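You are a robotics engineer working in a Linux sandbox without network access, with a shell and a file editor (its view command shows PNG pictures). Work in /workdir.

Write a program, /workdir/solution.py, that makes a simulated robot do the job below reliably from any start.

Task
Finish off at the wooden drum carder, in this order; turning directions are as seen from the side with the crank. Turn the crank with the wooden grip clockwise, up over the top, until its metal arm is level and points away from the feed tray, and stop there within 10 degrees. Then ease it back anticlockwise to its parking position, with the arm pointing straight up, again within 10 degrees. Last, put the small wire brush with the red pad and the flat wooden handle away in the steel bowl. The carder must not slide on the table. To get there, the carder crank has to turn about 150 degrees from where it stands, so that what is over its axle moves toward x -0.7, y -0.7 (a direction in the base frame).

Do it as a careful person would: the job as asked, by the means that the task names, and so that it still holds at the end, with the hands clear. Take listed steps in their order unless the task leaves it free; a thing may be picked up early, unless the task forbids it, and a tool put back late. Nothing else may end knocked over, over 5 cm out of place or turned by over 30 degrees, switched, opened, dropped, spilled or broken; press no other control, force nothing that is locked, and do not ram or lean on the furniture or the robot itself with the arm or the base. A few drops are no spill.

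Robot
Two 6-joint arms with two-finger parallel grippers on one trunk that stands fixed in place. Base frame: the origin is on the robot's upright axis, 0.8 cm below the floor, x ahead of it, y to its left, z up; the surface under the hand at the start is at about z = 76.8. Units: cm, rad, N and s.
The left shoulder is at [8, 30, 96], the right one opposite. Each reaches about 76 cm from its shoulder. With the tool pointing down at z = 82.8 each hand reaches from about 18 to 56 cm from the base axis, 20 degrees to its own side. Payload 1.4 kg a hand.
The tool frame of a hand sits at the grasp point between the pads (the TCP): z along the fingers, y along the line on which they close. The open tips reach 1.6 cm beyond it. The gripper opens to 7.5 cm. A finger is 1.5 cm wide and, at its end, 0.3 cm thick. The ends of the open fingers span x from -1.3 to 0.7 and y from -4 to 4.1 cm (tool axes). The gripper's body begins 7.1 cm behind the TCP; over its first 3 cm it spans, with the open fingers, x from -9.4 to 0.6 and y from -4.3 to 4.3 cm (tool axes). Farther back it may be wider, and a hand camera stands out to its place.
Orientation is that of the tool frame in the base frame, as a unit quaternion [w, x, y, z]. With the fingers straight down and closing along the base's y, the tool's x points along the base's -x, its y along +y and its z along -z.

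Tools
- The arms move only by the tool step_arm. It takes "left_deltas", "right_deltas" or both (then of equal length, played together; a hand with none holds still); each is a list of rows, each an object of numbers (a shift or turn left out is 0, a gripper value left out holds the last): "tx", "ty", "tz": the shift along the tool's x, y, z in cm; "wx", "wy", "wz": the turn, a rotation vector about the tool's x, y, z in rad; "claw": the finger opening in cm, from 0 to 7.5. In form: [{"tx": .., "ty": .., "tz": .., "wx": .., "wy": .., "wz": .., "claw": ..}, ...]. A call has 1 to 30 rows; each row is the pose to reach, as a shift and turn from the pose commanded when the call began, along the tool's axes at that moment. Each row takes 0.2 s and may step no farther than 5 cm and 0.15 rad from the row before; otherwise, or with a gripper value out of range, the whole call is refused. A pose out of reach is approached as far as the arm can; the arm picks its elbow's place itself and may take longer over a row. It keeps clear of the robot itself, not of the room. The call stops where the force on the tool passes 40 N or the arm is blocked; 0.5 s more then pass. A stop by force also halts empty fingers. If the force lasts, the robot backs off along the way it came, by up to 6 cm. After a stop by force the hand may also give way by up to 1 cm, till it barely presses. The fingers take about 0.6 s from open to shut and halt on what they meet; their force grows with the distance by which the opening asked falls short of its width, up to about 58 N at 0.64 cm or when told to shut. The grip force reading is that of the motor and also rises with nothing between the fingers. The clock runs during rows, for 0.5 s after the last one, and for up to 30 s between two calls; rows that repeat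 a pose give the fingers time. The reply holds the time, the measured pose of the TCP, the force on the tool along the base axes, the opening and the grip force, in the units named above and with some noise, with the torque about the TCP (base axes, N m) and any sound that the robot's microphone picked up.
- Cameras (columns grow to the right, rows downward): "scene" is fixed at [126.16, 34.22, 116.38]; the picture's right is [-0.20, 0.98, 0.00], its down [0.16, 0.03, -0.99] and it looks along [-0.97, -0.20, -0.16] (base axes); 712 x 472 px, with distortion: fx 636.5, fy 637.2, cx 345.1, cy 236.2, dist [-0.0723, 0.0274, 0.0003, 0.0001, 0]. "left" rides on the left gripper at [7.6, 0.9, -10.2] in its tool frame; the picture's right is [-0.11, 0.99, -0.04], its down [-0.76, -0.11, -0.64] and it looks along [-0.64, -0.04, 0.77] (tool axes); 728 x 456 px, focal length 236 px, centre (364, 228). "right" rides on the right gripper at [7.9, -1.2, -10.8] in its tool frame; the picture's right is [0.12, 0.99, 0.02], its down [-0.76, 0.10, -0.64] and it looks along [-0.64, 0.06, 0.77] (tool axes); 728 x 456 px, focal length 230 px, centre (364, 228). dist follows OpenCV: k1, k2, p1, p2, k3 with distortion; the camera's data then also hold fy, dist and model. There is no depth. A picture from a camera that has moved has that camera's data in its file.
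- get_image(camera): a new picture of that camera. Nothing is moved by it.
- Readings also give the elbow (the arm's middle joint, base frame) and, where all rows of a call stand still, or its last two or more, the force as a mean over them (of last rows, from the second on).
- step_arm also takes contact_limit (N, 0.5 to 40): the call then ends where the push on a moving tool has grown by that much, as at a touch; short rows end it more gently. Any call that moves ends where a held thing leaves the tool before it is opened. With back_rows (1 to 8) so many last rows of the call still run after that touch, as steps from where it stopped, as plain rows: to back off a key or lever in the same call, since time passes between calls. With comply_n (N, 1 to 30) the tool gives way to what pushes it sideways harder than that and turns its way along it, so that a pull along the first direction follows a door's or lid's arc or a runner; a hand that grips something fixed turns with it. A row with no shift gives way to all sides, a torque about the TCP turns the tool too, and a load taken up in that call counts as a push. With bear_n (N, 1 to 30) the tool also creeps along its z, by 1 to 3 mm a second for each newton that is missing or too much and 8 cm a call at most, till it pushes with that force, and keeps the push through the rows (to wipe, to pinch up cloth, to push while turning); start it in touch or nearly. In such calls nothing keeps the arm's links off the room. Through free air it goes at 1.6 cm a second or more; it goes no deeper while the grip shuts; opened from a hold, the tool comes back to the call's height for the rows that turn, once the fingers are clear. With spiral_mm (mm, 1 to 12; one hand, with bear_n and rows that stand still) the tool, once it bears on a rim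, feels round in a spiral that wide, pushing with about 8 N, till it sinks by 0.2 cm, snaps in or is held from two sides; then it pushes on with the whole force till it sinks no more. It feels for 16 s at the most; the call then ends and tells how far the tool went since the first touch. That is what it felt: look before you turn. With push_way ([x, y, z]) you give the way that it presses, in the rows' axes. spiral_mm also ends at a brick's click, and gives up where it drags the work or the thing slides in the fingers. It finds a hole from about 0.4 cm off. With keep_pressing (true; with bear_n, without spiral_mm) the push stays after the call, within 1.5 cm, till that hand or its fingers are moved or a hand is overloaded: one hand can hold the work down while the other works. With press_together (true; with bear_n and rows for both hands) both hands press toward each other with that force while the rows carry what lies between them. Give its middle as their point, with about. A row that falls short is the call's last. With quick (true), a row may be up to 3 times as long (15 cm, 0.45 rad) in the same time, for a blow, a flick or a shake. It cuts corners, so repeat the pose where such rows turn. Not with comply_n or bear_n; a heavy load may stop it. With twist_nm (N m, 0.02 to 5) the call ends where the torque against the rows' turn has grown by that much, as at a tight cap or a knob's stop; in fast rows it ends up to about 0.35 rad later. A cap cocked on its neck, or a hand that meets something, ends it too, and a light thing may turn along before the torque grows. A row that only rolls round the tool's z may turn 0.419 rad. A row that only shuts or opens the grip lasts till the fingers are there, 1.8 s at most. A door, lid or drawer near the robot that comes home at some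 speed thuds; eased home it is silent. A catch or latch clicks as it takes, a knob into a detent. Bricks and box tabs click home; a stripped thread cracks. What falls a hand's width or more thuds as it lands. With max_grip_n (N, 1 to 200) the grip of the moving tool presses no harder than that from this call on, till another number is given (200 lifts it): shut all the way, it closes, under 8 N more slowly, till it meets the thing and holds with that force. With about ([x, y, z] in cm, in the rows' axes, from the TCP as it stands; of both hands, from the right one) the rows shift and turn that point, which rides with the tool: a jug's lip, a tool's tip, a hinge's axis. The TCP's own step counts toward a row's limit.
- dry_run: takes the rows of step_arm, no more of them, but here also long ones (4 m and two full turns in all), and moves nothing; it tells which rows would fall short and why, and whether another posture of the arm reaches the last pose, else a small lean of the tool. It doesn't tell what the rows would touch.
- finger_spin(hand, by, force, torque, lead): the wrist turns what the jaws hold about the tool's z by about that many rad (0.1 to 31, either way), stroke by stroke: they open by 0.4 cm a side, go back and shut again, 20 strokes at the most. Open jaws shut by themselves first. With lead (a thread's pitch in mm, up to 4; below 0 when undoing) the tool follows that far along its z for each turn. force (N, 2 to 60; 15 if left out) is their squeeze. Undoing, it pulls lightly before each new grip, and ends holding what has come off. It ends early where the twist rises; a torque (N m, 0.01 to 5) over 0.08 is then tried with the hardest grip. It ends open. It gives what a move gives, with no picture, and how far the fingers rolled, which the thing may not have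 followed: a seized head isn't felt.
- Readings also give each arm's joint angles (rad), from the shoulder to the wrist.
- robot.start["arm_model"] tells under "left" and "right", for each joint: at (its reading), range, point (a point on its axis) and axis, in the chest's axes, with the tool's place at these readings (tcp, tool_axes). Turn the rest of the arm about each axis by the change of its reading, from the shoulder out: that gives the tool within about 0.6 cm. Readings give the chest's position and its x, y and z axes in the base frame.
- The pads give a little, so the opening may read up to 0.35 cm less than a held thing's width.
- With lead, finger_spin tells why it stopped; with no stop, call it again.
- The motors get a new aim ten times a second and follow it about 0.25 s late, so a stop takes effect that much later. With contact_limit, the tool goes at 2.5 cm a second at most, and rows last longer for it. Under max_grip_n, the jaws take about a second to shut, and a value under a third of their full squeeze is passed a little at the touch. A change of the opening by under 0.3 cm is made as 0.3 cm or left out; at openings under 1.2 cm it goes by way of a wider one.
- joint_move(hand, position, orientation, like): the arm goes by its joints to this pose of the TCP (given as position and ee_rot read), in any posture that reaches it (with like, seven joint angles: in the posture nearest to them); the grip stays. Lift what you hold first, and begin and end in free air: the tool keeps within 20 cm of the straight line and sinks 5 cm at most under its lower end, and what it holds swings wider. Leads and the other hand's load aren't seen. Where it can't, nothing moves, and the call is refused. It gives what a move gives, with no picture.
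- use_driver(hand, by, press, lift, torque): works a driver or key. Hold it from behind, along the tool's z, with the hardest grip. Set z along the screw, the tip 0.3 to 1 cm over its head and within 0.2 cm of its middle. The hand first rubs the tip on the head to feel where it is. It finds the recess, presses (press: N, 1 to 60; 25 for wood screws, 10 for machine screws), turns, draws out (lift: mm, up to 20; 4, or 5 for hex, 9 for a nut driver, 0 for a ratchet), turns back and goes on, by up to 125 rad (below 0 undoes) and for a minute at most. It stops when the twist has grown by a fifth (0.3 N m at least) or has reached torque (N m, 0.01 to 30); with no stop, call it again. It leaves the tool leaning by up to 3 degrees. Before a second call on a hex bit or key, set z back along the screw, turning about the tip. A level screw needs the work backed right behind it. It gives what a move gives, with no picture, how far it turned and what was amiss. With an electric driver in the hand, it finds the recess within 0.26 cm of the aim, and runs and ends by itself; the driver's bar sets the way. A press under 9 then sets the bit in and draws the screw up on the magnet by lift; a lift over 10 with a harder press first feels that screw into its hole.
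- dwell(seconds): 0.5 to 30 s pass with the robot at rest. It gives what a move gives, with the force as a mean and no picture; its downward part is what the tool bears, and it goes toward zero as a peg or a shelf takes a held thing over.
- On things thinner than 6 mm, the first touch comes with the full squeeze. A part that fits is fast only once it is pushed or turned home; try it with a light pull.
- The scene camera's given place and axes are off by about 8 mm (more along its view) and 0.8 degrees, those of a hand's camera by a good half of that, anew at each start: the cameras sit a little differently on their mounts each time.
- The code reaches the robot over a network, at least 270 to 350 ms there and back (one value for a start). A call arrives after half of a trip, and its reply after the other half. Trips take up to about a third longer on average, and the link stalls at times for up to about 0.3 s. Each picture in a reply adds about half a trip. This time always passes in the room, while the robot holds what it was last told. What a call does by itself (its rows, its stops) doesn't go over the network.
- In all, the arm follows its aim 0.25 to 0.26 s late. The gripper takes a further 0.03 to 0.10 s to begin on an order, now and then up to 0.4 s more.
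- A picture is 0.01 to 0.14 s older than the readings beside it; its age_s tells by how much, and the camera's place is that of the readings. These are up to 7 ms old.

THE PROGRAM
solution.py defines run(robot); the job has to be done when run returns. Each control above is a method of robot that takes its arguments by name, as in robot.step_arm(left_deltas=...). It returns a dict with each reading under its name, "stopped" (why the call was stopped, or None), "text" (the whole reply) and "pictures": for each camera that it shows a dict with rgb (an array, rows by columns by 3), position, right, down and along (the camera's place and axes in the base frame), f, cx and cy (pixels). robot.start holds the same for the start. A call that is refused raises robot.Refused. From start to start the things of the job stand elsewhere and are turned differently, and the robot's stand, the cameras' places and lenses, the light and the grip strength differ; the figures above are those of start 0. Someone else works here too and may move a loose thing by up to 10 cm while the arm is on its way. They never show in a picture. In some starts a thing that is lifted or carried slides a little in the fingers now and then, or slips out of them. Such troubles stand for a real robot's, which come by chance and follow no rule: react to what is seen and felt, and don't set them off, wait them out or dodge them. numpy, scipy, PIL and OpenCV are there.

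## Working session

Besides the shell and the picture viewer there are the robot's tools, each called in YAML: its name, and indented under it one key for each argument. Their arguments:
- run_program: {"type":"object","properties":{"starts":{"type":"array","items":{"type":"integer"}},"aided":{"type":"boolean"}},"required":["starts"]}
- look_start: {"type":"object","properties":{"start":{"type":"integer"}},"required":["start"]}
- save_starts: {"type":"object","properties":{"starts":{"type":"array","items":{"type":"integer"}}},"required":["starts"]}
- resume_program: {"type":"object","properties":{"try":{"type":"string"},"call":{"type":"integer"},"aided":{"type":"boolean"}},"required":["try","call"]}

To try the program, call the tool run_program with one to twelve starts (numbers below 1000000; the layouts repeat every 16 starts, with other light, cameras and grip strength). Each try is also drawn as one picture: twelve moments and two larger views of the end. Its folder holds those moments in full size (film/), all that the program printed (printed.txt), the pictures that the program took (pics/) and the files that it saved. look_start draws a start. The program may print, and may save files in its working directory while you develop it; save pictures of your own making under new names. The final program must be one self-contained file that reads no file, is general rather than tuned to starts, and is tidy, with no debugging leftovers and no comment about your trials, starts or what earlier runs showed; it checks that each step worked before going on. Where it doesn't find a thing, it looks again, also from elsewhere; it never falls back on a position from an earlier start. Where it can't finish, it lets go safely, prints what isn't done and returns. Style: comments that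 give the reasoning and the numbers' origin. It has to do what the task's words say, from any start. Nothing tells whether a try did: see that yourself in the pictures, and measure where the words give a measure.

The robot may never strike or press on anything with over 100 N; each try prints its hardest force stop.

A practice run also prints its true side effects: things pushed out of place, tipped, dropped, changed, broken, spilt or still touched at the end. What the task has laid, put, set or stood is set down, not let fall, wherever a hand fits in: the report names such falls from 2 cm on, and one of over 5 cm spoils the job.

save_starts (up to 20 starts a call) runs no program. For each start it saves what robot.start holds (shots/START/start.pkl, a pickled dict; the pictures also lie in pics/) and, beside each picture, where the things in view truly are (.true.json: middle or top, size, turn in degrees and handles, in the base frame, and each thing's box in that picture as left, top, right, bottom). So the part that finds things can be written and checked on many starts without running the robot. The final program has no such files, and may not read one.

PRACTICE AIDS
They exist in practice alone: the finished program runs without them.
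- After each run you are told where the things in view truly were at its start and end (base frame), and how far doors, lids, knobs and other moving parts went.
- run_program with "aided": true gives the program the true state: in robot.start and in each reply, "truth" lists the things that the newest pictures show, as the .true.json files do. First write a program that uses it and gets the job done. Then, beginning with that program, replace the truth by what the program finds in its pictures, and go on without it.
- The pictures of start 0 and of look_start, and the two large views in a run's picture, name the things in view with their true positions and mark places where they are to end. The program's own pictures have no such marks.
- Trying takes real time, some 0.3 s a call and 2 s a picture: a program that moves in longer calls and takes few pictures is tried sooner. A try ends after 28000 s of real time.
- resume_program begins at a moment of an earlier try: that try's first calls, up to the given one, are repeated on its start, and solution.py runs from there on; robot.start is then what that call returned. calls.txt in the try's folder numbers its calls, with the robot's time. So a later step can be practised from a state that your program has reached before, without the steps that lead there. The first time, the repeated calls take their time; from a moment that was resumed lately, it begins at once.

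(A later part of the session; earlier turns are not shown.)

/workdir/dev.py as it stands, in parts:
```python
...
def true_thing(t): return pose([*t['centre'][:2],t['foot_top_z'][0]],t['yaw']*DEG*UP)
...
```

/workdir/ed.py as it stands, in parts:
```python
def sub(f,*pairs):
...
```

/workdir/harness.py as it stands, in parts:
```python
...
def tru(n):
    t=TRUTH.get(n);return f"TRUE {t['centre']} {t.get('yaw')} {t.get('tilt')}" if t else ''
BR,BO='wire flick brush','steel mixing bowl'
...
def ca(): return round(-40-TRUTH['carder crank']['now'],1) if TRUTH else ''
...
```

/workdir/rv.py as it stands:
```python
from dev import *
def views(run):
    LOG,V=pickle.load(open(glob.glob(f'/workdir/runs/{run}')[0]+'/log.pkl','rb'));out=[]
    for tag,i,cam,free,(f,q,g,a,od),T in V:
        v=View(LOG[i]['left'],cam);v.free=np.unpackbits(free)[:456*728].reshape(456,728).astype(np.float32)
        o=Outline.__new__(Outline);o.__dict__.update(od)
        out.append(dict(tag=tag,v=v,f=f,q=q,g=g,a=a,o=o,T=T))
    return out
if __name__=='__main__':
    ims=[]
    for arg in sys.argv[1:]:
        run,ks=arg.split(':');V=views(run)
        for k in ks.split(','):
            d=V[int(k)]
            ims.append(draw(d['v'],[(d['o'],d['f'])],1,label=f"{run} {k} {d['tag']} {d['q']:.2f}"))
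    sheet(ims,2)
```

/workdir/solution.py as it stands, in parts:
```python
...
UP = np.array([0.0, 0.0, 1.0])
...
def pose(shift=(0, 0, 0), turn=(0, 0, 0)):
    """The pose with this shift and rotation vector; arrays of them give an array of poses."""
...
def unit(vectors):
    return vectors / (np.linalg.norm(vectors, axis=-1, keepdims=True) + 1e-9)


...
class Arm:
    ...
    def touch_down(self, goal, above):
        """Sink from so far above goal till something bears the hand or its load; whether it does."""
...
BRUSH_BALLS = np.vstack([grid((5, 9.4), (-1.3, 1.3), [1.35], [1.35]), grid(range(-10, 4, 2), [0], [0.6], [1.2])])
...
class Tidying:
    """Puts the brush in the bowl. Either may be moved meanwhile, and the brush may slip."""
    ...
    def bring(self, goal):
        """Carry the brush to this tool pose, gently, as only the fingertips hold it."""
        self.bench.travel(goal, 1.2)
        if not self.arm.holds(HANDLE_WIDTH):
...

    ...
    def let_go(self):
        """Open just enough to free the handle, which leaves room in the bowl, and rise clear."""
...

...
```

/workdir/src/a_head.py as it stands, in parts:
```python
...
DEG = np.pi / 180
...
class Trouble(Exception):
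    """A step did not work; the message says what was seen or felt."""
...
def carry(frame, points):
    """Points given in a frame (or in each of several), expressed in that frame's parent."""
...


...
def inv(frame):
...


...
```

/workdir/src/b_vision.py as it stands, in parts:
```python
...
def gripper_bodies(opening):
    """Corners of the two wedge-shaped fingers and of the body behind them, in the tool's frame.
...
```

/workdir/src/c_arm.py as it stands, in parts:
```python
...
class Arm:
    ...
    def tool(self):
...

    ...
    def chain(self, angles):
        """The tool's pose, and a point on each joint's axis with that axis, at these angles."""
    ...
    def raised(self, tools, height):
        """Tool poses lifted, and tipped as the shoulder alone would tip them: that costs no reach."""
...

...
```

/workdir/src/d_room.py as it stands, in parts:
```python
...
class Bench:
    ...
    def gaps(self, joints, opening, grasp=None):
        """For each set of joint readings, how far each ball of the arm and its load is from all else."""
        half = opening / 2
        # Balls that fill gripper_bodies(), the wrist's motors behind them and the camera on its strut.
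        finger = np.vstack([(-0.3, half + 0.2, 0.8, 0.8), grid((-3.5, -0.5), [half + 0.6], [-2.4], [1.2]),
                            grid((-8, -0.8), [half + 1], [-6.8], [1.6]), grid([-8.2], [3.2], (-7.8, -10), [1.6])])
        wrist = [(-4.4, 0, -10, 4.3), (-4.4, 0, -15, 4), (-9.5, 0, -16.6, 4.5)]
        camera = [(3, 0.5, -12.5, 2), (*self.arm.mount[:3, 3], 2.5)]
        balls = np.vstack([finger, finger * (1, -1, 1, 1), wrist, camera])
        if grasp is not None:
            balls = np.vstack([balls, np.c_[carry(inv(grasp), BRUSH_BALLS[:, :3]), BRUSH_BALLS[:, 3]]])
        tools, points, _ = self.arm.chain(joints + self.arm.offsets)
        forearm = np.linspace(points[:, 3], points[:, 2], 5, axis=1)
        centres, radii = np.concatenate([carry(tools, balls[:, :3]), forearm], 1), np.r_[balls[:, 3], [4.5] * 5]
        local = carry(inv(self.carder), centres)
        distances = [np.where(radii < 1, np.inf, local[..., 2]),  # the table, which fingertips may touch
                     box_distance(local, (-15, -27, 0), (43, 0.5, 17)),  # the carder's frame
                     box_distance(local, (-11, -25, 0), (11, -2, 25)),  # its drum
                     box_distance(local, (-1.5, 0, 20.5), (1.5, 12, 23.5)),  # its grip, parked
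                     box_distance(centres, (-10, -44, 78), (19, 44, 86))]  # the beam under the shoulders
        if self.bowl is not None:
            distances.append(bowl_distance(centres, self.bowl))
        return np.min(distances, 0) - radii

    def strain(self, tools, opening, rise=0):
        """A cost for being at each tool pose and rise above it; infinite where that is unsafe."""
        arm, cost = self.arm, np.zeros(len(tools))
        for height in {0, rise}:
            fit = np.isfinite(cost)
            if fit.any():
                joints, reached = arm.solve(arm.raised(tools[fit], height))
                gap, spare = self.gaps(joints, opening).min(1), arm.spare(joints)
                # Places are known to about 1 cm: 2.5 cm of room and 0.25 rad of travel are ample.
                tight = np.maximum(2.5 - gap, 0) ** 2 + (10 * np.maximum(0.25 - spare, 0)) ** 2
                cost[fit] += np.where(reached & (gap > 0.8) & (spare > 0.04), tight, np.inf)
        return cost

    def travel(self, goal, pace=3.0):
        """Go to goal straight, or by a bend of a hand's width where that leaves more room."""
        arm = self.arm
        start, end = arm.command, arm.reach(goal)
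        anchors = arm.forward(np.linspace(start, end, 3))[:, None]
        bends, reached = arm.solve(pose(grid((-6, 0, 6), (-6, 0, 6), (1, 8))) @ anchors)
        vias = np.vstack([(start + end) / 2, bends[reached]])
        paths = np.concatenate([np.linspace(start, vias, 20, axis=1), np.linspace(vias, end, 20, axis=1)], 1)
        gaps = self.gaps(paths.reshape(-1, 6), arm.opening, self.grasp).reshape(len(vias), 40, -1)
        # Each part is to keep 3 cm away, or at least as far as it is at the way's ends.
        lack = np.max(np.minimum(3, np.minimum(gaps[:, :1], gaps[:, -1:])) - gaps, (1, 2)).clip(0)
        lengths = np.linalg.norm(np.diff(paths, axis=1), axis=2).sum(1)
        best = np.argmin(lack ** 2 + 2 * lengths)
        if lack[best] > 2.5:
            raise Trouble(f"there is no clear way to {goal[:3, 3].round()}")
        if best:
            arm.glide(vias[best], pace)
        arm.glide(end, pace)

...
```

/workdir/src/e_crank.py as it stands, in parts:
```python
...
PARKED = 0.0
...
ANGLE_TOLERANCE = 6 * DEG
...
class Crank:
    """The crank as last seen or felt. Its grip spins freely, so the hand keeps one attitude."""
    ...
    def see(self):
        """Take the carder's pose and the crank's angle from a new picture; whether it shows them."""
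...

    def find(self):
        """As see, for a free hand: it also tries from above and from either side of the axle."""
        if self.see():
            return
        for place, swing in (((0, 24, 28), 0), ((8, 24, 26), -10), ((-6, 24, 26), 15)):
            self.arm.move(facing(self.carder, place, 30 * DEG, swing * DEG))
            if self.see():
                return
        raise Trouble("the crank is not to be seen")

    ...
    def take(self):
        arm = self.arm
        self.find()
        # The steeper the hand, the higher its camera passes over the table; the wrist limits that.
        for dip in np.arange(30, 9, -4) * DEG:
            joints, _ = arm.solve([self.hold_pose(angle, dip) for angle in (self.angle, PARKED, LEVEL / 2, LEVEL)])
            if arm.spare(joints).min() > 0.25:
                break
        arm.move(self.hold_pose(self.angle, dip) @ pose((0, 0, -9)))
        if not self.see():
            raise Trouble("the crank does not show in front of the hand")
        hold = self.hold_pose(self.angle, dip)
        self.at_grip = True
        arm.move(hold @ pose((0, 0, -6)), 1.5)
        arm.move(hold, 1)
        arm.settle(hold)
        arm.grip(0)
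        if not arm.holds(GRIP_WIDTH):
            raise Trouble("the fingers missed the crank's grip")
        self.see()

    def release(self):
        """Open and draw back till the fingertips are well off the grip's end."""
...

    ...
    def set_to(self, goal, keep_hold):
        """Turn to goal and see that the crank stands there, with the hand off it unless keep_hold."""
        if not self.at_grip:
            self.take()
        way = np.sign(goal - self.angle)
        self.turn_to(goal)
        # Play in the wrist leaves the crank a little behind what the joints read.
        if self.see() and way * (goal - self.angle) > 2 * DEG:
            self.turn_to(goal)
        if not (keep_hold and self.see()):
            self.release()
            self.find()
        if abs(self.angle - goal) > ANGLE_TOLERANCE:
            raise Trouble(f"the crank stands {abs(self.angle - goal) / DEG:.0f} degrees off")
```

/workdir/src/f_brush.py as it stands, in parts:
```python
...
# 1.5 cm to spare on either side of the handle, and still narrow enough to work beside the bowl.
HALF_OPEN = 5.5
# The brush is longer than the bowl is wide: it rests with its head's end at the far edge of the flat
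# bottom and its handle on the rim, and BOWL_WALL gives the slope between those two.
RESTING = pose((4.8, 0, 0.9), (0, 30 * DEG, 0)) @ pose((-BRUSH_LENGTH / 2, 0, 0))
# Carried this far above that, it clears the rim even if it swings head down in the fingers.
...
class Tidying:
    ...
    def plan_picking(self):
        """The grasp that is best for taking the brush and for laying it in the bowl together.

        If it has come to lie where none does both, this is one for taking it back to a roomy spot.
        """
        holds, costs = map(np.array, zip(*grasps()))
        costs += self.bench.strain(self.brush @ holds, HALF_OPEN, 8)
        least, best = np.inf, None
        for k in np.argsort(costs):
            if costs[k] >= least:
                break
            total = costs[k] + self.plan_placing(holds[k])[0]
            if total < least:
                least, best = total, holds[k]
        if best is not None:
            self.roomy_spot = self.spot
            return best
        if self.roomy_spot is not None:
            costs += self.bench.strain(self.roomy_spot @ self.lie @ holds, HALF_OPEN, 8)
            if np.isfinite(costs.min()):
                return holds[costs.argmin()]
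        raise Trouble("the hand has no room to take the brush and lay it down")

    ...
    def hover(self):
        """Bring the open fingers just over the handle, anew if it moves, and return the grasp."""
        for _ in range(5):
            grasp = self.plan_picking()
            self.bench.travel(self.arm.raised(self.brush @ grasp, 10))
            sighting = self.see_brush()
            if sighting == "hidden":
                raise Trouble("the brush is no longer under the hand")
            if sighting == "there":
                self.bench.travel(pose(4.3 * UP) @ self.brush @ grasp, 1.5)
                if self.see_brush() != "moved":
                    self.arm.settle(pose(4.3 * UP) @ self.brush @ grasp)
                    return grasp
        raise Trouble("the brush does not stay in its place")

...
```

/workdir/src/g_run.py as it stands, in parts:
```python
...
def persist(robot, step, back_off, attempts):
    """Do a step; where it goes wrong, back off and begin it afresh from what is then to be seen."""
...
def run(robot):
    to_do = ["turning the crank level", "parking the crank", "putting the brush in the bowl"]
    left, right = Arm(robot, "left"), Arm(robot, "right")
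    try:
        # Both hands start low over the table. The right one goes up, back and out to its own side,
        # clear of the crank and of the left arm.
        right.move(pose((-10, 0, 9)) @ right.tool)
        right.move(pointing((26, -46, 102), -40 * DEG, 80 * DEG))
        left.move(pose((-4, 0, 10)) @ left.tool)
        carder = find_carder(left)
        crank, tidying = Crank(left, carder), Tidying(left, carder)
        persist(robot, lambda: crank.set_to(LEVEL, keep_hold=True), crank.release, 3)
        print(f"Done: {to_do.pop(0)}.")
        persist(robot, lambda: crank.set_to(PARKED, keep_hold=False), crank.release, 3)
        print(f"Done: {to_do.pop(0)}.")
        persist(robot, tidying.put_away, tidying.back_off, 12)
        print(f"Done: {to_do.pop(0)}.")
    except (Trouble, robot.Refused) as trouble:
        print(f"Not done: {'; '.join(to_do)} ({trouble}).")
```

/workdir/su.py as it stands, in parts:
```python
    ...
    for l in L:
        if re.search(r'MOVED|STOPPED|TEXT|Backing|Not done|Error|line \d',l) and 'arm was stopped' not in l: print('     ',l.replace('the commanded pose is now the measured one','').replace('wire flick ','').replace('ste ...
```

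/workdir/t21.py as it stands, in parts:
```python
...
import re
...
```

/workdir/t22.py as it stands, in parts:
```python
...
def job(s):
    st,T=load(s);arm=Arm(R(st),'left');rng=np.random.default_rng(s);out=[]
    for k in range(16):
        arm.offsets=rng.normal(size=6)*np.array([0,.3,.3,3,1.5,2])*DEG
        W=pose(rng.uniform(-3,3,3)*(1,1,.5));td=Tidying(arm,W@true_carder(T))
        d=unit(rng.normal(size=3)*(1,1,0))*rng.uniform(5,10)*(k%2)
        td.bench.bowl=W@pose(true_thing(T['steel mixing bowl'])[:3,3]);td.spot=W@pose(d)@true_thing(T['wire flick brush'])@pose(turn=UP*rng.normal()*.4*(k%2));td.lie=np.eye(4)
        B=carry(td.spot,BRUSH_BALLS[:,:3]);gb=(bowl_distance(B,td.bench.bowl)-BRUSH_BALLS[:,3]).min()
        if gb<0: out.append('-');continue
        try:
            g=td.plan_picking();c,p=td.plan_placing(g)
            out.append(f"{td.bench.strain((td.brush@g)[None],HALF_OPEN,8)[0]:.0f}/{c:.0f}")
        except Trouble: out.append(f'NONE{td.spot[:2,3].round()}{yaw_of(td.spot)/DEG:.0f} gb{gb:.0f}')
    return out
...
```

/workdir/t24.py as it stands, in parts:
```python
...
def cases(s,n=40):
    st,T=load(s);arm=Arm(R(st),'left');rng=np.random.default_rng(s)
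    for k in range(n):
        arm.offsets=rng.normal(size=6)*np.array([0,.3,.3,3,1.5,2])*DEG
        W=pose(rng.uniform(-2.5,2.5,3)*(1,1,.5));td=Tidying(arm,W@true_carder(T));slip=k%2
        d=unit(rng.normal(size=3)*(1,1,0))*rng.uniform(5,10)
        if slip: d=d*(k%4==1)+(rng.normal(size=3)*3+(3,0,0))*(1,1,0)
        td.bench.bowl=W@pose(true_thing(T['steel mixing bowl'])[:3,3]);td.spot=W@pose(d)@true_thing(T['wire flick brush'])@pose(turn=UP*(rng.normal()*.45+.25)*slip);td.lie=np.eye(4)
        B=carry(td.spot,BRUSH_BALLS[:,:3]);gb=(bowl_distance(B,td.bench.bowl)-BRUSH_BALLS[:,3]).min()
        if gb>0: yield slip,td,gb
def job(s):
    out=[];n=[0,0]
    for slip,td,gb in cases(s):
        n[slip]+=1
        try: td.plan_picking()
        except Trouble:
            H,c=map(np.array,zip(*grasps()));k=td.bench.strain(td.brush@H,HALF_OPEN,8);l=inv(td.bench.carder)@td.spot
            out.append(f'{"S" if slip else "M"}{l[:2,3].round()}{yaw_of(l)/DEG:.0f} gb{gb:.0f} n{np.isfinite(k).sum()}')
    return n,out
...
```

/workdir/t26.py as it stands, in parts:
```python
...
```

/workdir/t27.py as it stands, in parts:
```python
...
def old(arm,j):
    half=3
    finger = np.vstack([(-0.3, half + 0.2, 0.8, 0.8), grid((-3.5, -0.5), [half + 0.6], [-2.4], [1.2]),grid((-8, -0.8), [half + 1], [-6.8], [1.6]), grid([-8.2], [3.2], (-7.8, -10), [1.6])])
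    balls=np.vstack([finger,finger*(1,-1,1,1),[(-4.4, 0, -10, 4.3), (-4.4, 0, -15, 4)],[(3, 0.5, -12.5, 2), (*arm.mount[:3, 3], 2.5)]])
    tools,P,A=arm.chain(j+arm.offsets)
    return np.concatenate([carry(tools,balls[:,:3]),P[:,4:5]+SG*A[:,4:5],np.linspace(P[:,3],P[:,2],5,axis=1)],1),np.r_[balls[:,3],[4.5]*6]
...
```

View /workdir/v/a.png

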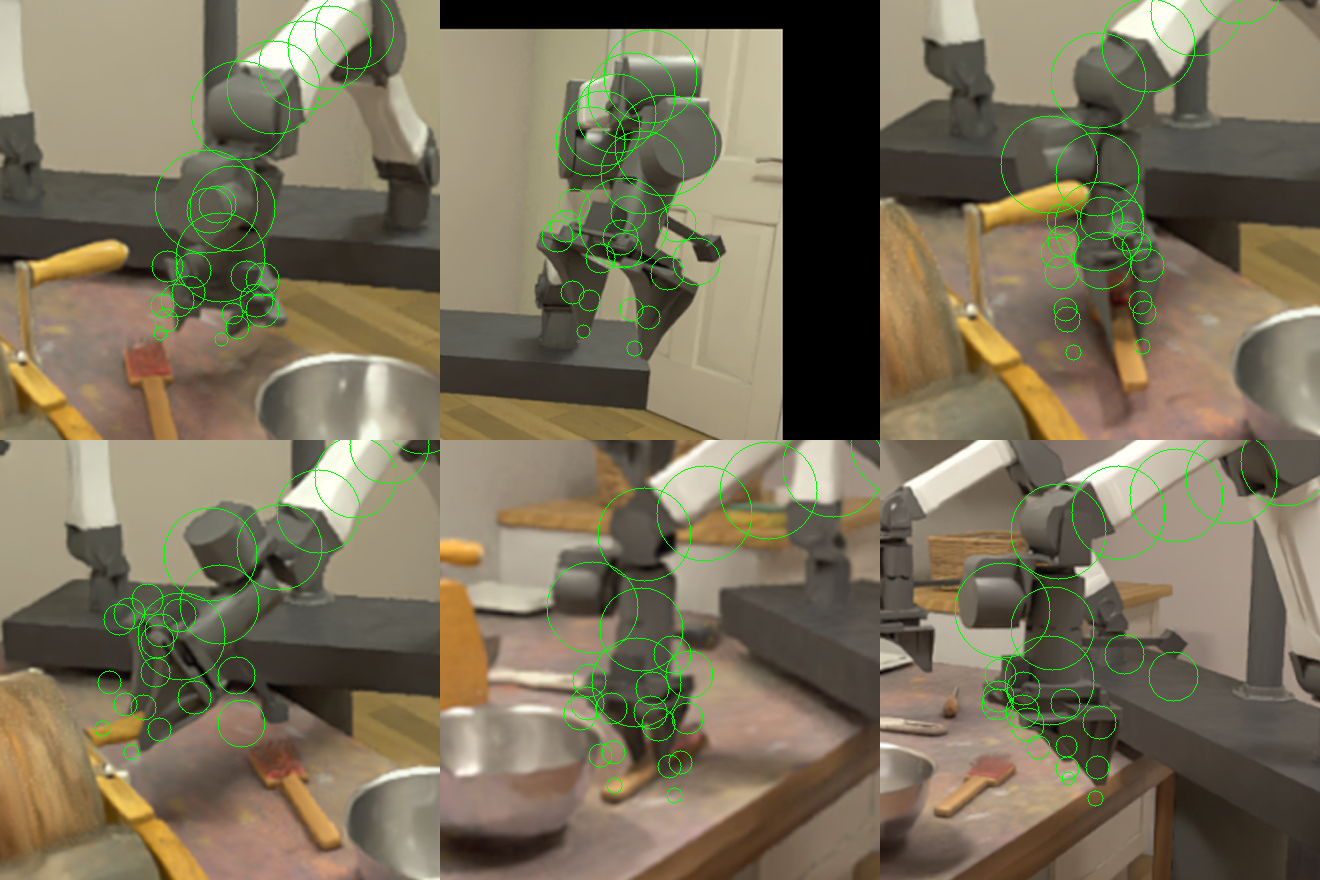

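```bash
cd /workdir && python3 - <<'E'
from ed import sub
sub('src/d_room.py',
'''        # Balls that fill gripper_bodies(), the wrist's motors behind them and the camera on its strut.''',
'''        # Balls that fill gripper_bodies(), the wrist behind them and the camera on its strut.''',
'''(-4.4, 0, -15, 4), (-9.5, 0, -16.6, 4.5)]''','''(-4.4, 0, -15, 4)]''',
('''        tools, points, _ = self.arm.chain(joints + self.arm.offsets)''','''        local = carry(inv(self.carder), centres)'''),
'''        tools, points, axes = self.arm.chain(joints + self.arm.offsets)
        # Neither the forearm nor the fifth joint's motor, which stands out along its axis, rolls with the tool.
        forearm, motor = np.linspace(points[:, 3], points[:, 2], 5, axis=1), (points + 1.2 * axes)[:, 4:5]
        centres = np.concatenate([carry(tools, balls[:, :3]), forearm, motor], 1)
        radii = np.r_[balls[:, 3], [4.5] * 6]
''',
('''    def strain(self, tools, opening, rise=0):''','''            fit = np.isfinite(cost)'''),
'''    def strain(self, tools, opening, rise=0):
        """A cost for being at each tool pose and up to rise above it; infinite where that is unsafe."""
        arm, cost = self.arm, np.zeros(len(tools))
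        # Steps of under 4 cm, less than the wrist's radius, let nothing pass unseen between them.
        heights = np.linspace(0, rise, int(np.ceil(rise / 4)) + 1)
        for height in heights:
''',
'''                cost[fit] += np.where(reached & (gap > 0.8) & (spare > 0.04), tight, np.inf)
''','''                cost[fit] = np.where(reached & (gap > 0.8) & (spare > 0.04), np.maximum(cost[fit], tight), np.inf)
''',
'''        heights = np.linspace(0, rise, int(np.ceil(rise / 4)) + 1)
        for height in heights:
''','''        for height in np.linspace(0, rise, int(np.ceil(rise / 4)) + 1):
''',
('''        # Each part is to keep 3 cm away''','''        if best:
'''),
'''        # Each part should keep 3 cm away and must keep 1 cm, less 5 mm of play, unless it is nearer
        # than that at one of the way's ends.
        ends = np.minimum(gaps[:, :1], gaps[:, -1:])
        lack = np.max(np.minimum(3, ends) - gaps, (1, 2)).clip(0)
        clear = np.all(gaps > np.minimum(1, ends) - 0.5, (1, 2))
        if not clear.any():
            raise Trouble(f"there is no clear way to {goal[:3, 3].round()}")
        lengths = np.linalg.norm(np.diff(paths, axis=1), axis=2).sum(1)
        best = np.argmin(np.where(clear, lack ** 2 + 2 * lengths, np.inf))
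''')
sub('src/f_brush.py',
'''self.bench.strain(self.brush @ holds, HALF_OPEN, 8)''','''self.bench.strain(self.brush @ holds, HALF_OPEN, HOVER_RISE)''',
'''self.lie @ holds, HALF_OPEN, 8)''','''self.lie @ holds, HALF_OPEN, HOVER_RISE)''',
'''self.arm.raised(self.brush @ grasp, 10))''','''self.arm.raised(self.brush @ grasp, HOVER_RISE))''',
'''HALF_OPEN = 5.5
''','''HALF_OPEN = 5.5
# From this far above the grasp the camera sees the whole brush between the fingers.
HOVER_RISE = 10
''')
E
python3 t26.py | grep -v 'grip end'; sed -i 's/HALF_OPEN,8/HALF_OPEN,10/g' t2[245].py; export OMP_NUM_THREADS=1; time python3 t22.py; python3 t21.py
```

```text
[-0.    0.03  0.33  5.9  -0.42 -1.74] [-2.22  1.48 -0.09] [44.95  2.92 77.2 ]
104 105 [18.32 15.63 13.06 10.49  7.94  5.5   3.37  2.01  1.08] [ 8  8  8 10 10 10 10 10 10]
105 107 [1.08 1.48 1.91 2.36 2.83 3.31 3.72 3.96 4.26] [10 10 10 10 10 10 23 23 23]
107 108 [ 4.26  3.25  2.24  1.24  0.25 -0.69 -1.57 -2.29 -2.91] [23 23 23 23 23 23 23 23 23]
108 127 [-2.91 -3.08 -3.24 -3.4  -3.55 -3.56 -3.26 -2.82 -2.32] [23 23 23 23 23 23 23 23 23]
130 131 [-2.03 -2.42 -2.76 -3.03 -3.18 -3.16 -3.02 -2.87 -2.71] [23 23 23 23 23 23 23 23 23]
131 132 [-2.71 -2.2  -1.68 -1.05 -0.34  0.41  1.18  1.59  1.52] [23 23 23 23 23 23 23  3  3]
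132 133 [1.52 2.48 2.9  2.25 1.87 1.79 2.74 3.69 4.68] [ 3 23 23 10 10 10 10  8  8]
0 0/1 - 0/1 0/1 1/1 NONE[52.  9.]-173 gb7 0/0 0/1 2/1 - 1/2 3/2 0/2 0/1 0/1 0/1
1 0/1 0/1 0/2 0/2 0/1 1/1 0/1 0/1 0/1 0/1 0/1 2/1 0/1 NONE[38.  0.]-175 gb2 0/2 0/1
2 2/1 2/1 2/2 0/1 0/1 NONE[52.  7.]-99 gb2 2/1 0/2 0/3 0/3 0/2 0/1 2/2 1/2 2/2 0/2
3 0/1 0/1 0/1 2/1 0/1 0/1 0/1 0/1 0/1 2/3 0/1 1/1 0/1 0/1 0/1 0/1
4 1/1 4/1 0/1 0/1 0/1 0/1 1/1 0/1 0/1 0/1 1/1 2/2 1/1 1/1 0/1 2/2
5 0/1 0/1 0/1 1/1 0/1 0/1 0/1 0/1 0/1 2/1 0/1 1/1 0/1 0/1 0/1 0/1
6 0/2 0/1 0/2 NONE[46. -0.]-168 gb8 0/1 0/1 0/2 0/1 0/1 - 0/1 0/1 0/1 2/2 0/2 2/2
7 0/2 - 1/1 0/3 1/1 4/3 1/4 3/2 1/3 NONE[49.  3.]-153 gb1 2/1 NONE[48. -7.]-171 gb8 2/2 0/1 1/3 0/1
8 0/2 NONE[ 43. -18.]-131 gb2 0/2 1/1 0/2 1/1 2/1 1/1 2/1 2/3 0/2 3/1 1/2 - 2/1 0/1
9 0/1 1/1 0/1 0/2 0/1 - 0/2 0/1 0/1 2/1 0/1 2/1 0/1 1/1 0/1 0/1
10 0/1 1/1 0/1 NONE[40. -7.]-178 gb11 0/1 0/1 0/1 1/2 0/1 0/1 0/1 0/1 0/1 0/1 0/1 0/1
11 0/1 1/1 0/1 NONE[45. 18.]-156 gb1 0/1 NONE[49.  9.]-154 gb8 0/1 0/1 0/1 - 0/1 NONE[43. 15.]-159 gb2 0/1 0/1 0/1 -
12 0/1 0/1 0/1 2/1 0/1 0/2 0/1 0/1 0/1 0/1 0/1 1/1 0/1 NONE[42.  6.]-103 gb2 0/1 0/1
13 0/1 - 0/1 1/1 0/1 0/0 0/1 0/1 0/1 0/1 0/1 0/1 0/1 1/0 0/1 1/1
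14 0/2 NONE[42.  1.]174 gb5 1/1 1/1 1/1 0/1 0/1 0/1 0/1 0/1 1/1 0/1 0/1 1/2 1/1 1/2
15 0/2 - 0/1 0/1 0/1 0/1 0/3 2/5 1/1 0/1 0/1 0/1 0/1 0/2 0/1 0/1
014_start64 L0 x-2.6 [180.  -8. 180.] 0:inf 0:inf 0:inf 11:2.1 12:1.1 4:1.1 4:2.2 0:inf 0:inf
014_start65 L1 x-2.6 [180.  -8. 180.] 0:inf 0:inf 0:inf 8:2.3 8:1.3 3:1.2 3:2.2 0:inf 0:inf
014_start66 L2 x-2.8 [180.   0. 180.] 0:inf 0:inf 0:inf 6:3.4 6:2.2 2:1.4 2:2.1 2:3.2 1:5.1
014_start67 L3 x-2.6 [180.  -8. 180.] 0:inf 0:inf 0:inf 17:2.1 17:1.1 6:1.1 6:2.2 0:inf 0:inf
014_start68 L4 x-2.8 [180.   0. 180.] 0:inf 0:inf 0:inf 12:2.9 12:1.9 6:1.1 6:1.3 6:1.7 2:2.5
014_start69 L5 x-2.6 [180.  -8. 180.] 0:inf 0:inf 0:inf 10:2.1 10:1.1 3:1.1 3:2.2 0:inf 0:inf
014_start70 L6 x-2.6 [180.  -8. 180.] 0:inf 0:inf 0:inf 8:2.1 8:1.2 2:1.1 3:2.2 0:inf 0:inf
014_start71 L7 x-2.8 [180.   0. 174.] 0:inf 0:inf 0:inf 3:5.5 3:3.1 3:3.4 1:5.0 0:inf 0:inf
014_start72 L8 x-2.8 [180.   0. 174.] 0:inf 0:inf 0:inf 8:3.0 8:2.0 8:1.2 5:1.1 2:1.8 1:2.8
014_start73 L9 x-2.6 [180.  -8. 180.] 0:inf 0:inf 0:inf 8:2.1 8:1.2 2:1.1 2:2.2 0:inf 0:inf
014_start74 L10 x-2.6 [180.  -8. 180.] 0:inf 0:inf 0:inf 10:2.1 11:1.1 4:1.1 4:2.2 0:inf 0:inf
014_start75 L11 x-2.8 [180.   0. 180.] 0:inf 0:inf 0:inf 23:2.3 23:1.3 15:0.6 15:0.2 15:0.7 5:1.6
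018_start512007 L7 x-2.8 [180.   0. 174.] 0:inf 0:inf 0:inf 3:5.7 2:2.9 2:3.2 1:5.3 0:inf 0:inf
018_start777769 L9 x-2.6 [180.  -8. 180.] 0:inf 0:inf 0:inf 11:2.1 11:1.1 2:1.1 2:2.2 0:inf 0:inf
real	1m41.084s
user	3m8.433s
sys	0m0.331s
```

```bash
cd /workdir && cat > t28.py <<'E'
from rv import *
class A:
    def look(s): return s.v
for r in [x[5:] for x in sorted(glob.glob('runs/01[48]*')+glob.glob('runs/020*'))]:
    V=views(r);a=A();a.v=V[-1]['v'];c=Crank(a,[d for d in V if d['tag']=='carder see'][-1]['f'])
    ok=c.see();print(r[9:],ok,ok and round(c.angle/DEG+40+V[-1]['T']['carder crank']['now'],1),end=' | ')
E
export OMP_NUM_THREADS=1; python3 t28.py
```

```text
64 False False | 65 False False | 66 False False | 67 False False | 68 False False | 69 False False | 70 False False | 71 True 1.0 | 72 False False | 73 False False | 74 False False | 75 False False | 512007 True -61.8 | 777769 False False | 80 False False | 87 False False | 96 False False | 
```

```bash
cd /workdir && python3 - <<'E'
from ed import sub
sub('src/e_crank.py',
'''    def find(self):
        """As see, for a free hand: it also tries from above and from either side of the axle."""
        if self.see():
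            return
        for place''','''    def find(self):
        """As see, for a free hand: from in front of the axle or, failing that, from either side."""
        for place''',
'''        arm = self.arm
        self.find()
''','''        arm = self.arm
        if not self.see():
            self.find()
''',
'''            self.release()
            self.find()
        if abs(self.angle - goal) > ANGLE_TOLERANCE:
            raise Trouble(f"the crank stands {abs(self.angle - goal) / DEG:.0f} degrees off")
''','''            self.release()
            if not self.see():
                self.find()
        if abs(self.angle - goal) > ANGLE_TOLERANCE:
            raise Trouble(f"the crank stands {abs(self.angle - goal) / DEG:.0f} degrees off")

    def keep_parked(self):
        """The crank gives way to a light touch, so look at it again after work beside it."""
        self.find()
        if abs(self.angle - PARKED) > ANGLE_TOLERANCE:
            print(f"The crank has strayed by {abs(self.angle - PARKED) / DEG:.0f} degrees; parking it again.")
            self.set_to(PARKED, keep_hold=False)
''')
sub('src/g_run.py',
'''"parking the crank", "putting the brush in the bowl"]''','''"parking the crank", "putting the brush in the bowl",
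             "seeing that the crank is still parked"]''',
'''        print(f"Done: {to_do.pop(0)}.")
    except''','''        print(f"Done: {to_do.pop(0)}.")
        persist(robot, crank.keep_parked, crank.release, 3)
        print(f"Done: {to_do.pop(0)}.")
    except''')
sub('t24.py','''td.lie=np.eye(4)
''','''td.lie=np.eye(4);td.roomy_spot=W@true_thing(T['wire flick brush'])
''','try: td.plan_picking()','try: td.plan_picking();out+=["rM" if not slip else "rS"]*(td.roomy_spot is not td.spot)')
E
export OMP_NUM_THREADS=1; time python3 t24.py
```

```text
0 [17, 17] rS | rM | rM | rM | rM
1 [18, 17] 
2 [18, 19] 
3 [18, 17] S[ 2. 31.]-138 gb4 n0 | rS
4 [16, 19] S[-1. 18.]-142 gb1 n0
5 [14, 19] S[-1. 13.]178 gb6 n1 | S[-15.  36.]178 gb14 n2
6 [18, 18] 
7 [17, 18] S[ 3. 16.]172 gb3 n0
8 [17, 20] S[-5. 14.]177 gb8 n0 | S[-3. 16.]-135 gb3 n0 | S[-4. 16.]-171 gb4 n0
9 [18, 19] rS
10 [17, 16] 
11 [17, 18] 
12 [19, 20] rS | S[ 6. 34.]-149 gb3 n0
13 [18, 19] S[ 1. 12.]-156 gb2 n0
14 [18, 20] rS
15 [17, 19] 
real	3m38.933s
user	6m32.614s
sys	0m0.664s
```

```bash
cd /workdir && cat > shove.py <<'E'

# dev only: set the brush down at a tight spot once, to test taking it from there
_place=Tidying.place;ONCE=[]
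def place(s):
    if ONCE: return _place(s)
    ONCE.append(1);arm,b=s.arm,s.bench
    rng=np.random.default_rng(int(abs(arm.offsets[3])*1e6));H,C=map(np.array,zip(*_grasps()));best=(-1,s.spot)
    for i in range(30):
        d=unit(rng.normal(size=3)*(.4,1,0)+(1,-.2,0))*rng.uniform(6,11);spot=pose(d)@FIRST[0]@pose(turn=UP*rng.normal()*.15)
        B=carry(spot,BRUSH_BALLS[:,:3])
        if np.linalg.norm(carry(inv(b.bowl),B)[:,:2],axis=1).min()<10.5: continue
        if not b.strain((spot@b.grasp)[None],5.5,12)[0]<2: continue
        k=min((b.strain(spot@H,5.5,10)+C).min(),20)
        if k>best[0]: best=k,spot
    g=best[1]@b.grasp
    s.bring(pose(3*UP)@g);arm.touch_down(g,2.4);s.let_go()
    print('SHOVED',best[0],tru(BR),tru(BO),ca());raise Trouble('test')
Tidying.place=place
_grasps=grasps;FIRST=[]
def grasps():
    for h,c in _grasps():
        yield h,(c if ONCE else (0. if h[0,0]>0 and h[0,2]<-.3 and abs(h[1,2])<.01 and h[0,3]>0 else 99.))
_pp=Tidying.plan_placing
Tidying.plan_placing=lambda s,g:_pp(s,g) if ONCE else (FIRST.append(s.spot) or 0,None)
E
cat src/*.py harness.py shove.py > solution.py; sed -i "s/MOVED|STOPPED/SHOVED|strayed|MOVED|STOPPED/" su.py
```

```text
(no output)
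```

run_program:
  starts: [96,82,86,87,88,91]
  aided: true

```text
start 96: the program ran to its end; ended at 267 s after 154 calls; force stops 0; side effects: none; picture: runs/021_start96/film.png
truly, at the start (base frame, cm): carder crank middle [66.7, -0.7, 91.6], turned to -100.0 degrees (shut 0.0, open 360.0); wire flick brush middle [42.2, 8.6, 78.1], turned -148.0 degrees; steel mixing bowl middle [58.2, 26.3, 81.5], turned -148.0 degrees; doffer pin middle [33.0, -39.5, 77.7], turned 10.0 degrees; white packing brush middle [55.0, -29.8, 79.6], turned -60.0 degrees; flat screwdriver middle [26.7, -55.5, 78.4], turned 4.0 degrees; wooden crank grip middle [66.0, 6.9, 94.5], turned to -0.0 degrees (shut 0.0, open 360.0); carding drum middle [75.6, -11.8, 90.3], turned to -100.0 degrees (shut 0.0, open 360.0)
truly, at the end (base frame, cm): carder crank middle [65.2, -2.4, 92.9], turned to -38.5 degrees (shut 0.0, open 360.0); wire flick brush middle [59.3, 30.9, 84.6], turned -106.0 degrees; steel mixing bowl middle [58.2, 26.3, 81.5], turned -148.0 degrees; wooden crank grip middle [60.9, 1.4, 98.8], turned to -65.5 degrees (shut 0.0, open 360.0); doffer pin middle [33.0, -39.5, 77.7], turned 10.0 degrees; flat screwdriver middle [26.7, -55.5, 78.4], turned 4.0 degrees; sponge middle [5.0, -76.0, 92.2]; carding drum middle [75.6, -11.8, 90.4], turned to -38.5 degrees (shut 0.0, open 360.0); white packing brush middle [55.0, -29.8, 79.6], turned -60.0 degrees; drum carder middle [85.7, -2.2, 88.6], turned -133.0 degrees; small carding roller middle [89.0, -3.3, 91.4], turned to 10.3 degrees (shut 0.0, open 360.0)
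truly, parts that move: carder crank turns from 0 (shut) to 360 (open) degrees: -100 at the start, -100 to 48.5 on the way, -38.5 at the end; wooden crank grip turns from 0 (shut) to 360 (open) degrees: -0 at the start, -149.3 to -0 on the way, -65.5 at the end; carding drum turns from 0 (shut) to 360 (open) degrees: -100 at the start, -100 to 48.5 on the way, -38.5 at the end; small carding roller turns from 0 (shut) to 360 (open) degrees: 26.8 at the start, -13 to 26.8 on the way, 10.3 at the end; kitchen scale tare button slides from 0 (shut) to 2 (open) mm: -0 at the start, -0 to -0 on the way, -0 at the end

start 82: the program ran to its end; ended at 266 s after 148 calls; force stops 0; side effects: none; picture: runs/021_start82/film.png
truly, at the start (base frame, cm): carder crank middle [67.7, -11.3, 90.7], turned to -100.0 degrees (shut 0.0, open 360.0); wire flick brush middle [43.0, 1.4, 77.3], turned -119.0 degrees; steel mixing bowl middle [60.6, 14.6, 80.6], turned -155.0 degrees; doffer pin middle [38.7, -45.4, 76.8], turned 0.0 degrees; white packing brush middle [54.3, -38.6, 78.7], turned -70.0 degrees; carding drum middle [75.5, -23.2, 89.4], turned to -100.0 degrees (shut 0.0, open 360.0); wooden crank grip middle [67.8, -3.6, 93.7], turned to -0.0 degrees (shut 0.0, open 360.0); flat screwdriver middle [15.2, -62.2, 77.6], turned -117.0 degrees
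truly, at the end (base frame, cm): carder crank middle [66.0, -12.8, 92.0], turned to -38.4 degrees (shut 0.0, open 360.0); wire flick brush middle [63.3, 18.7, 83.8], turned -122.0 degrees; steel mixing bowl middle [60.6, 14.6, 80.6], turned -155.0 degrees; wooden crank grip middle [62.1, -8.7, 97.9], turned to -64.2 degrees (shut 0.0, open 360.0); doffer pin middle [38.7, -45.4, 76.8], turned 0.0 degrees; flat screwdriver middle [15.2, -62.2, 77.6], turned -117.0 degrees; white packing brush middle [54.3, -38.6, 78.7], turned -70.0 degrees; carding drum middle [75.5, -23.2, 89.5], turned to -38.4 degrees (shut 0.0, open 360.0); drum carder middle [86.5, -14.6, 87.7], turned -138.0 degrees; small carding roller middle [89.7, -16.0, 90.5], turned to 10.3 degrees (shut 0.0, open 360.0); sponge middle [-0.8, -80.5, 91.4]
truly, parts that move: carder crank turns from 0 (shut) to 360 (open) degrees: -100 at the start, -100 to 49 on the way, -38.4 at the end; carding drum turns from 0 (shut) to 360 (open) degrees: -100 at the start, -100 to 49 on the way, -38.4 at the end; wooden crank grip turns from 0 (shut) to 360 (open) degrees: -0 at the start, -149.3 to -0 on the way, -64.2 at the end; small carding roller turns from 0 (shut) to 360 (open) degrees: 26.8 at the start, -13.1 to 26.8 on the way, 10.3 at the end

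start 86: the program ran to its end; ended at 248 s after 141 calls; force stops 0; side effects: none; picture: runs/021_start86/film.png
truly, at the start (base frame, cm): carder crank middle [62.9, -10.4, 90.6], turned to -100.0 degrees (shut 0.0, open 360.0); wire flick brush middle [39.7, 0.9, 77.1], turned -133.0 degrees; steel mixing bowl middle [56.3, 17.3, 80.5], turned -150.0 degrees; white packing brush middle [47.2, -37.9, 78.6], turned -85.0 degrees; doffer pin middle [28.3, -43.4, 76.6], turned -73.0 degrees; carding drum middle [70.6, -22.4, 89.3], turned to -100.0 degrees (shut 0.0, open 360.0); wooden crank grip middle [63.1, -2.8, 93.5], turned to -0.0 degrees (shut 0.0, open 360.0); flat screwdriver middle [11.7, -52.7, 77.3], turned -38.0 degrees
truly, at the end (base frame, cm): carder crank middle [61.2, -11.9, 91.9], turned to -38.1 degrees (shut 0.0, open 360.0); wire flick brush middle [57.6, 21.8, 83.6], turned -105.0 degrees; steel mixing bowl middle [56.3, 17.3, 80.5], turned -150.0 degrees; wooden crank grip middle [57.3, -7.8, 97.8], turned to -64.3 degrees (shut 0.0, open 360.0); doffer pin middle [28.3, -43.4, 76.6], turned -73.0 degrees; flat screwdriver middle [11.7, -52.7, 77.3], turned -38.0 degrees; white packing brush middle [47.2, -37.9, 78.6], turned -85.0 degrees; carding drum middle [70.6, -22.4, 89.4], turned to -38.1 degrees (shut 0.0, open 360.0); drum carder middle [81.7, -14.0, 87.6], turned -139.0 degrees; small carding roller middle [84.9, -15.3, 90.4], turned to 10.2 degrees (shut 0.0, open 360.0); kitchen scale tare button middle [28.6, -83.2, 77.7], slid to -0.0 (shut 0.0, open 0.2)
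truly, parts that move: carder crank turns from 0 (shut) to 360 (open) degrees: -100 at the start, -100 to 49.9 on the way, -38.1 at the end; carding drum turns from 0 (shut) to 360 (open) degrees: -100 at the start, -100 to 49.9 on the way, -38.1 at the end; wooden crank grip turns from 0 (shut) to 360 (open) degrees: -0 at the start, -149.4 to -0 on the way, -64.3 at the end; small carding roller turns from 0 (shut) to 360 (open) degrees: 26.8 at the start, -13.4 to 26.8 on the way, 10.2 at the end; kitchen scale tare button slides from 0 (shut) to 2 (open) mm: -0 at the start, -0 to -0 on the way, -0 at the end

start 87: the program ran to its end; ended at 252 s after 141 calls; force stops 0; side effects: none; picture: runs/021_start87/film.png
truly, at the start (base frame, cm): carder crank middle [65.7, -13.6, 90.5], turned to -100.0 degrees (shut 0.0, open 360.0); wire flick brush middle [41.3, 0.5, 77.0], turned -131.0 degrees; steel mixing bowl middle [60.5, 13.7, 80.4], turned -130.0 degrees; doffer pin middle [28.4, -49.1, 76.6], turned -111.0 degrees; white packing brush middle [50.8, -39.0, 78.4], turned -39.0 degrees; carding drum middle [73.0, -25.8, 89.2], turned to -100.0 degrees (shut 0.0, open 360.0); wooden crank grip middle [66.1, -6.0, 93.4], turned to -0.0 degrees (shut 0.0, open 360.0); idler pulley middle [74.4, -42.6, 89.2], turned to 95.9 degrees (shut 0.0, open 360.0)
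truly, at the end (base frame, cm): carder crank middle [63.9, -15.1, 91.8], turned to -38.0 degrees (shut 0.0, open 360.0); wire flick brush middle [62.7, 17.8, 83.4], turned -119.0 degrees; steel mixing bowl middle [60.5, 13.7, 80.4], turned -131.0 degrees; wooden crank grip middle [60.2, -10.8, 97.7], turned to -64.6 degrees (shut 0.0, open 360.0); doffer pin middle [28.4, -49.1, 76.6], turned -111.0 degrees; flat screwdriver middle [12.8, -56.1, 77.1], turned -119.0 degrees; white packing brush middle [50.8, -39.0, 78.4], turned -39.0 degrees; carding drum middle [72.9, -25.8, 89.3], turned to -38.0 degrees (shut 0.0, open 360.0); drum carder middle [84.3, -17.7, 87.4], turned -141.0 degrees; small carding roller middle [87.5, -19.2, 90.2], turned to 10.2 degrees (shut 0.0, open 360.0)
truly, parts that move: carder crank turns from 0 (shut) to 360 (open) degrees: -100 at the start, -100 to 49.3 on the way, -38 at the end; carding drum turns from 0 (shut) to 360 (open) degrees: -100 at the start, -100 to 49.3 on the way, -38 at the end; wooden crank grip turns from 0 (shut) to 360 (open) degrees: -0 at the start, -150.3 to -0 on the way, -64.6 at the end; idler pulley turns from 0 (shut) to 360 (open) degrees: 95.9 at the start, -47.3 to 95.9 on the way, 36.5 at the end; small carding roller turns from 0 (shut) to 360 (open) degrees: 26.8 at the start, -13.2 to 26.8 on the way, 10.2 at the end

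start 88: the program ran to its end; ended at 282 s after 160 calls; force stops 0; side effects: none; picture: runs/021_start88/film.png
truly, at the start (base frame, cm): carder crank middle [58.2, -26.5, 90.5], turned to -100.0 degrees (shut 0.0, open 360.0); wire flick brush middle [34.4, -14.0, 77.1], turned -136.0 degrees; steel mixing bowl middle [51.6, 1.0, 80.4], turned -149.0 degrees; wooden crank grip middle [58.6, -18.8, 93.5], turned to -0.0 degrees (shut 0.0, open 360.0); carding drum middle [65.5, -38.7, 89.2], turned to -100.0 degrees (shut 0.0, open 360.0); white packing brush middle [42.8, -52.4, 78.5], turned -42.0 degrees; doffer pin middle [20.7, -57.2, 76.7], turned -55.0 degrees; drum carder middle [76.8, -30.6, 87.5], turned -141.0 degrees; idler pulley middle [66.9, -55.5, 89.2], turned to 95.9 degrees (shut 0.0, open 360.0); small carding roller middle [80.0, -32.1, 90.3], turned to 26.8 degrees (shut 0.0, open 360.0)
truly, at the end (base frame, cm): carder crank middle [56.4, -28.0, 91.8], turned to -36.5 degrees (shut 0.0, open 360.0); wire flick brush middle [54.6, 4.2, 83.5], turned -134.0 degrees; steel mixing bowl middle [51.4, 0.8, 80.4], turned -143.0 degrees; wooden crank grip middle [52.5, -23.8, 97.7], turned to -65.4 degrees (shut 0.0, open 360.0); doffer pin middle [20.7, -57.2, 76.7], turned -55.0 degrees; white packing brush middle [42.8, -52.4, 78.5], turned -42.0 degrees; carding drum middle [65.4, -38.7, 89.3], turned to -36.5 degrees (shut 0.0, open 360.0); flat screwdriver middle [4.9, -72.4, 77.3], turned -87.0 degrees; drum carder middle [76.8, -30.6, 87.5], turned -141.0 degrees; small carding roller middle [80.0, -32.1, 90.3], turned to 9.8 degrees (shut 0.0, open 360.0)
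truly, parts that move: carder crank turns from 0 (shut) to 360 (open) degrees: -100 at the start, -100.1 to 49.5 on the way, -36.5 at the end; wooden crank grip turns from 0 (shut) to 360 (open) degrees: -0 at the start, -149.9 to -0 on the way, -65.4 at the end; carding drum turns from 0 (shut) to 360 (open) degrees: -100 at the start, -100.1 to 49.5 on the way, -36.5 at the end; idler pulley turns from 0 (shut) to 360 (open) degrees: 95.9 at the start, -47.5 to 96 on the way, 35 at the end; small carding roller turns from 0 (shut) to 360 (open) degrees: 26.8 at the start, -13.3 to 26.8 on the way, 9.8 at the end

start 91: the program ran to its end; ended at 260 s after 149 calls; force stops 0; side effects: none; picture: runs/021_start91/film.png
truly, at the start (base frame, cm): carder crank middle [64.7, 2.0, 90.0], turned to -100.0 degrees (shut 0.0, open 360.0); wire flick brush middle [39.8, 9.1, 76.6], turned -125.0 degrees; steel mixing bowl middle [53.6, 27.5, 79.9], turned -138.0 degrees; doffer pin middle [40.9, -33.1, 76.1], turned -43.0 degrees; white packing brush middle [55.3, -26.9, 78.0], turned -37.0 degrees; wooden crank grip middle [63.5, 9.6, 93.0], turned to -0.0 degrees (shut 0.0, open 360.0); flat screwdriver middle [23.8, -58.8, 76.8], turned -10.0 degrees; idler pulley middle [79.3, -24.6, 88.7], turned to 95.9 degrees (shut 0.0, open 360.0); carding drum middle [74.4, -8.4, 88.7], turned to -100.0 degrees (shut 0.0, open 360.0)
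truly, at the end (base frame, cm): carder crank middle [63.3, 0.3, 91.3], turned to -39.7 degrees (shut 0.0, open 360.0); wire flick brush middle [54.9, 32.0, 83.0], turned -105.0 degrees; steel mixing bowl middle [53.6, 27.5, 79.9], turned -138.0 degrees; wooden crank grip middle [58.9, 3.8, 97.2], turned to -62.4 degrees (shut 0.0, open 360.0); flat screwdriver middle [23.8, -58.8, 76.8], turned -10.0 degrees; doffer pin middle [40.9, -33.1, 76.1], turned -43.0 degrees; sponge middle [8.5, -77.6, 90.6]; carding drum middle [74.4, -8.5, 88.8], turned to -39.7 degrees (shut 0.0, open 360.0); drum carder middle [83.8, 1.8, 87.0], turned -129.0 degrees; white packing brush middle [55.3, -26.9, 78.0], turned -37.0 degrees; small carding roller middle [87.2, 1.0, 89.8], turned to 10.6 degrees (shut 0.0, open 360.0)
truly, parts that move: carder crank turns from 0 (shut) to 360 (open) degrees: -100 at the start, -100 to 48.5 on the way, -39.7 at the end; wooden crank grip turns from 0 (shut) to 360 (open) degrees: -0 at the start, -149.2 to -0 on the way, -62.4 at the end; idler pulley turns from 0 (shut) to 360 (open) degrees: 95.9 at the start, -46.6 to 96 on the way, 38.1 at the end; carding drum turns from 0 (shut) to 360 (open) degrees: -100 at the start, -100 to 48.5 on the way, -39.7 at the end; kitchen scale tare button slides from 0 (shut) to 2 (open) mm: -0 at the start, -0 to -0 on the way, -0 at the end; small carding roller turns from 0 (shut) to 360 (open) degrees: 26.8 at the start, -13 to 26.8 on the way, 10.6 at the end
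```

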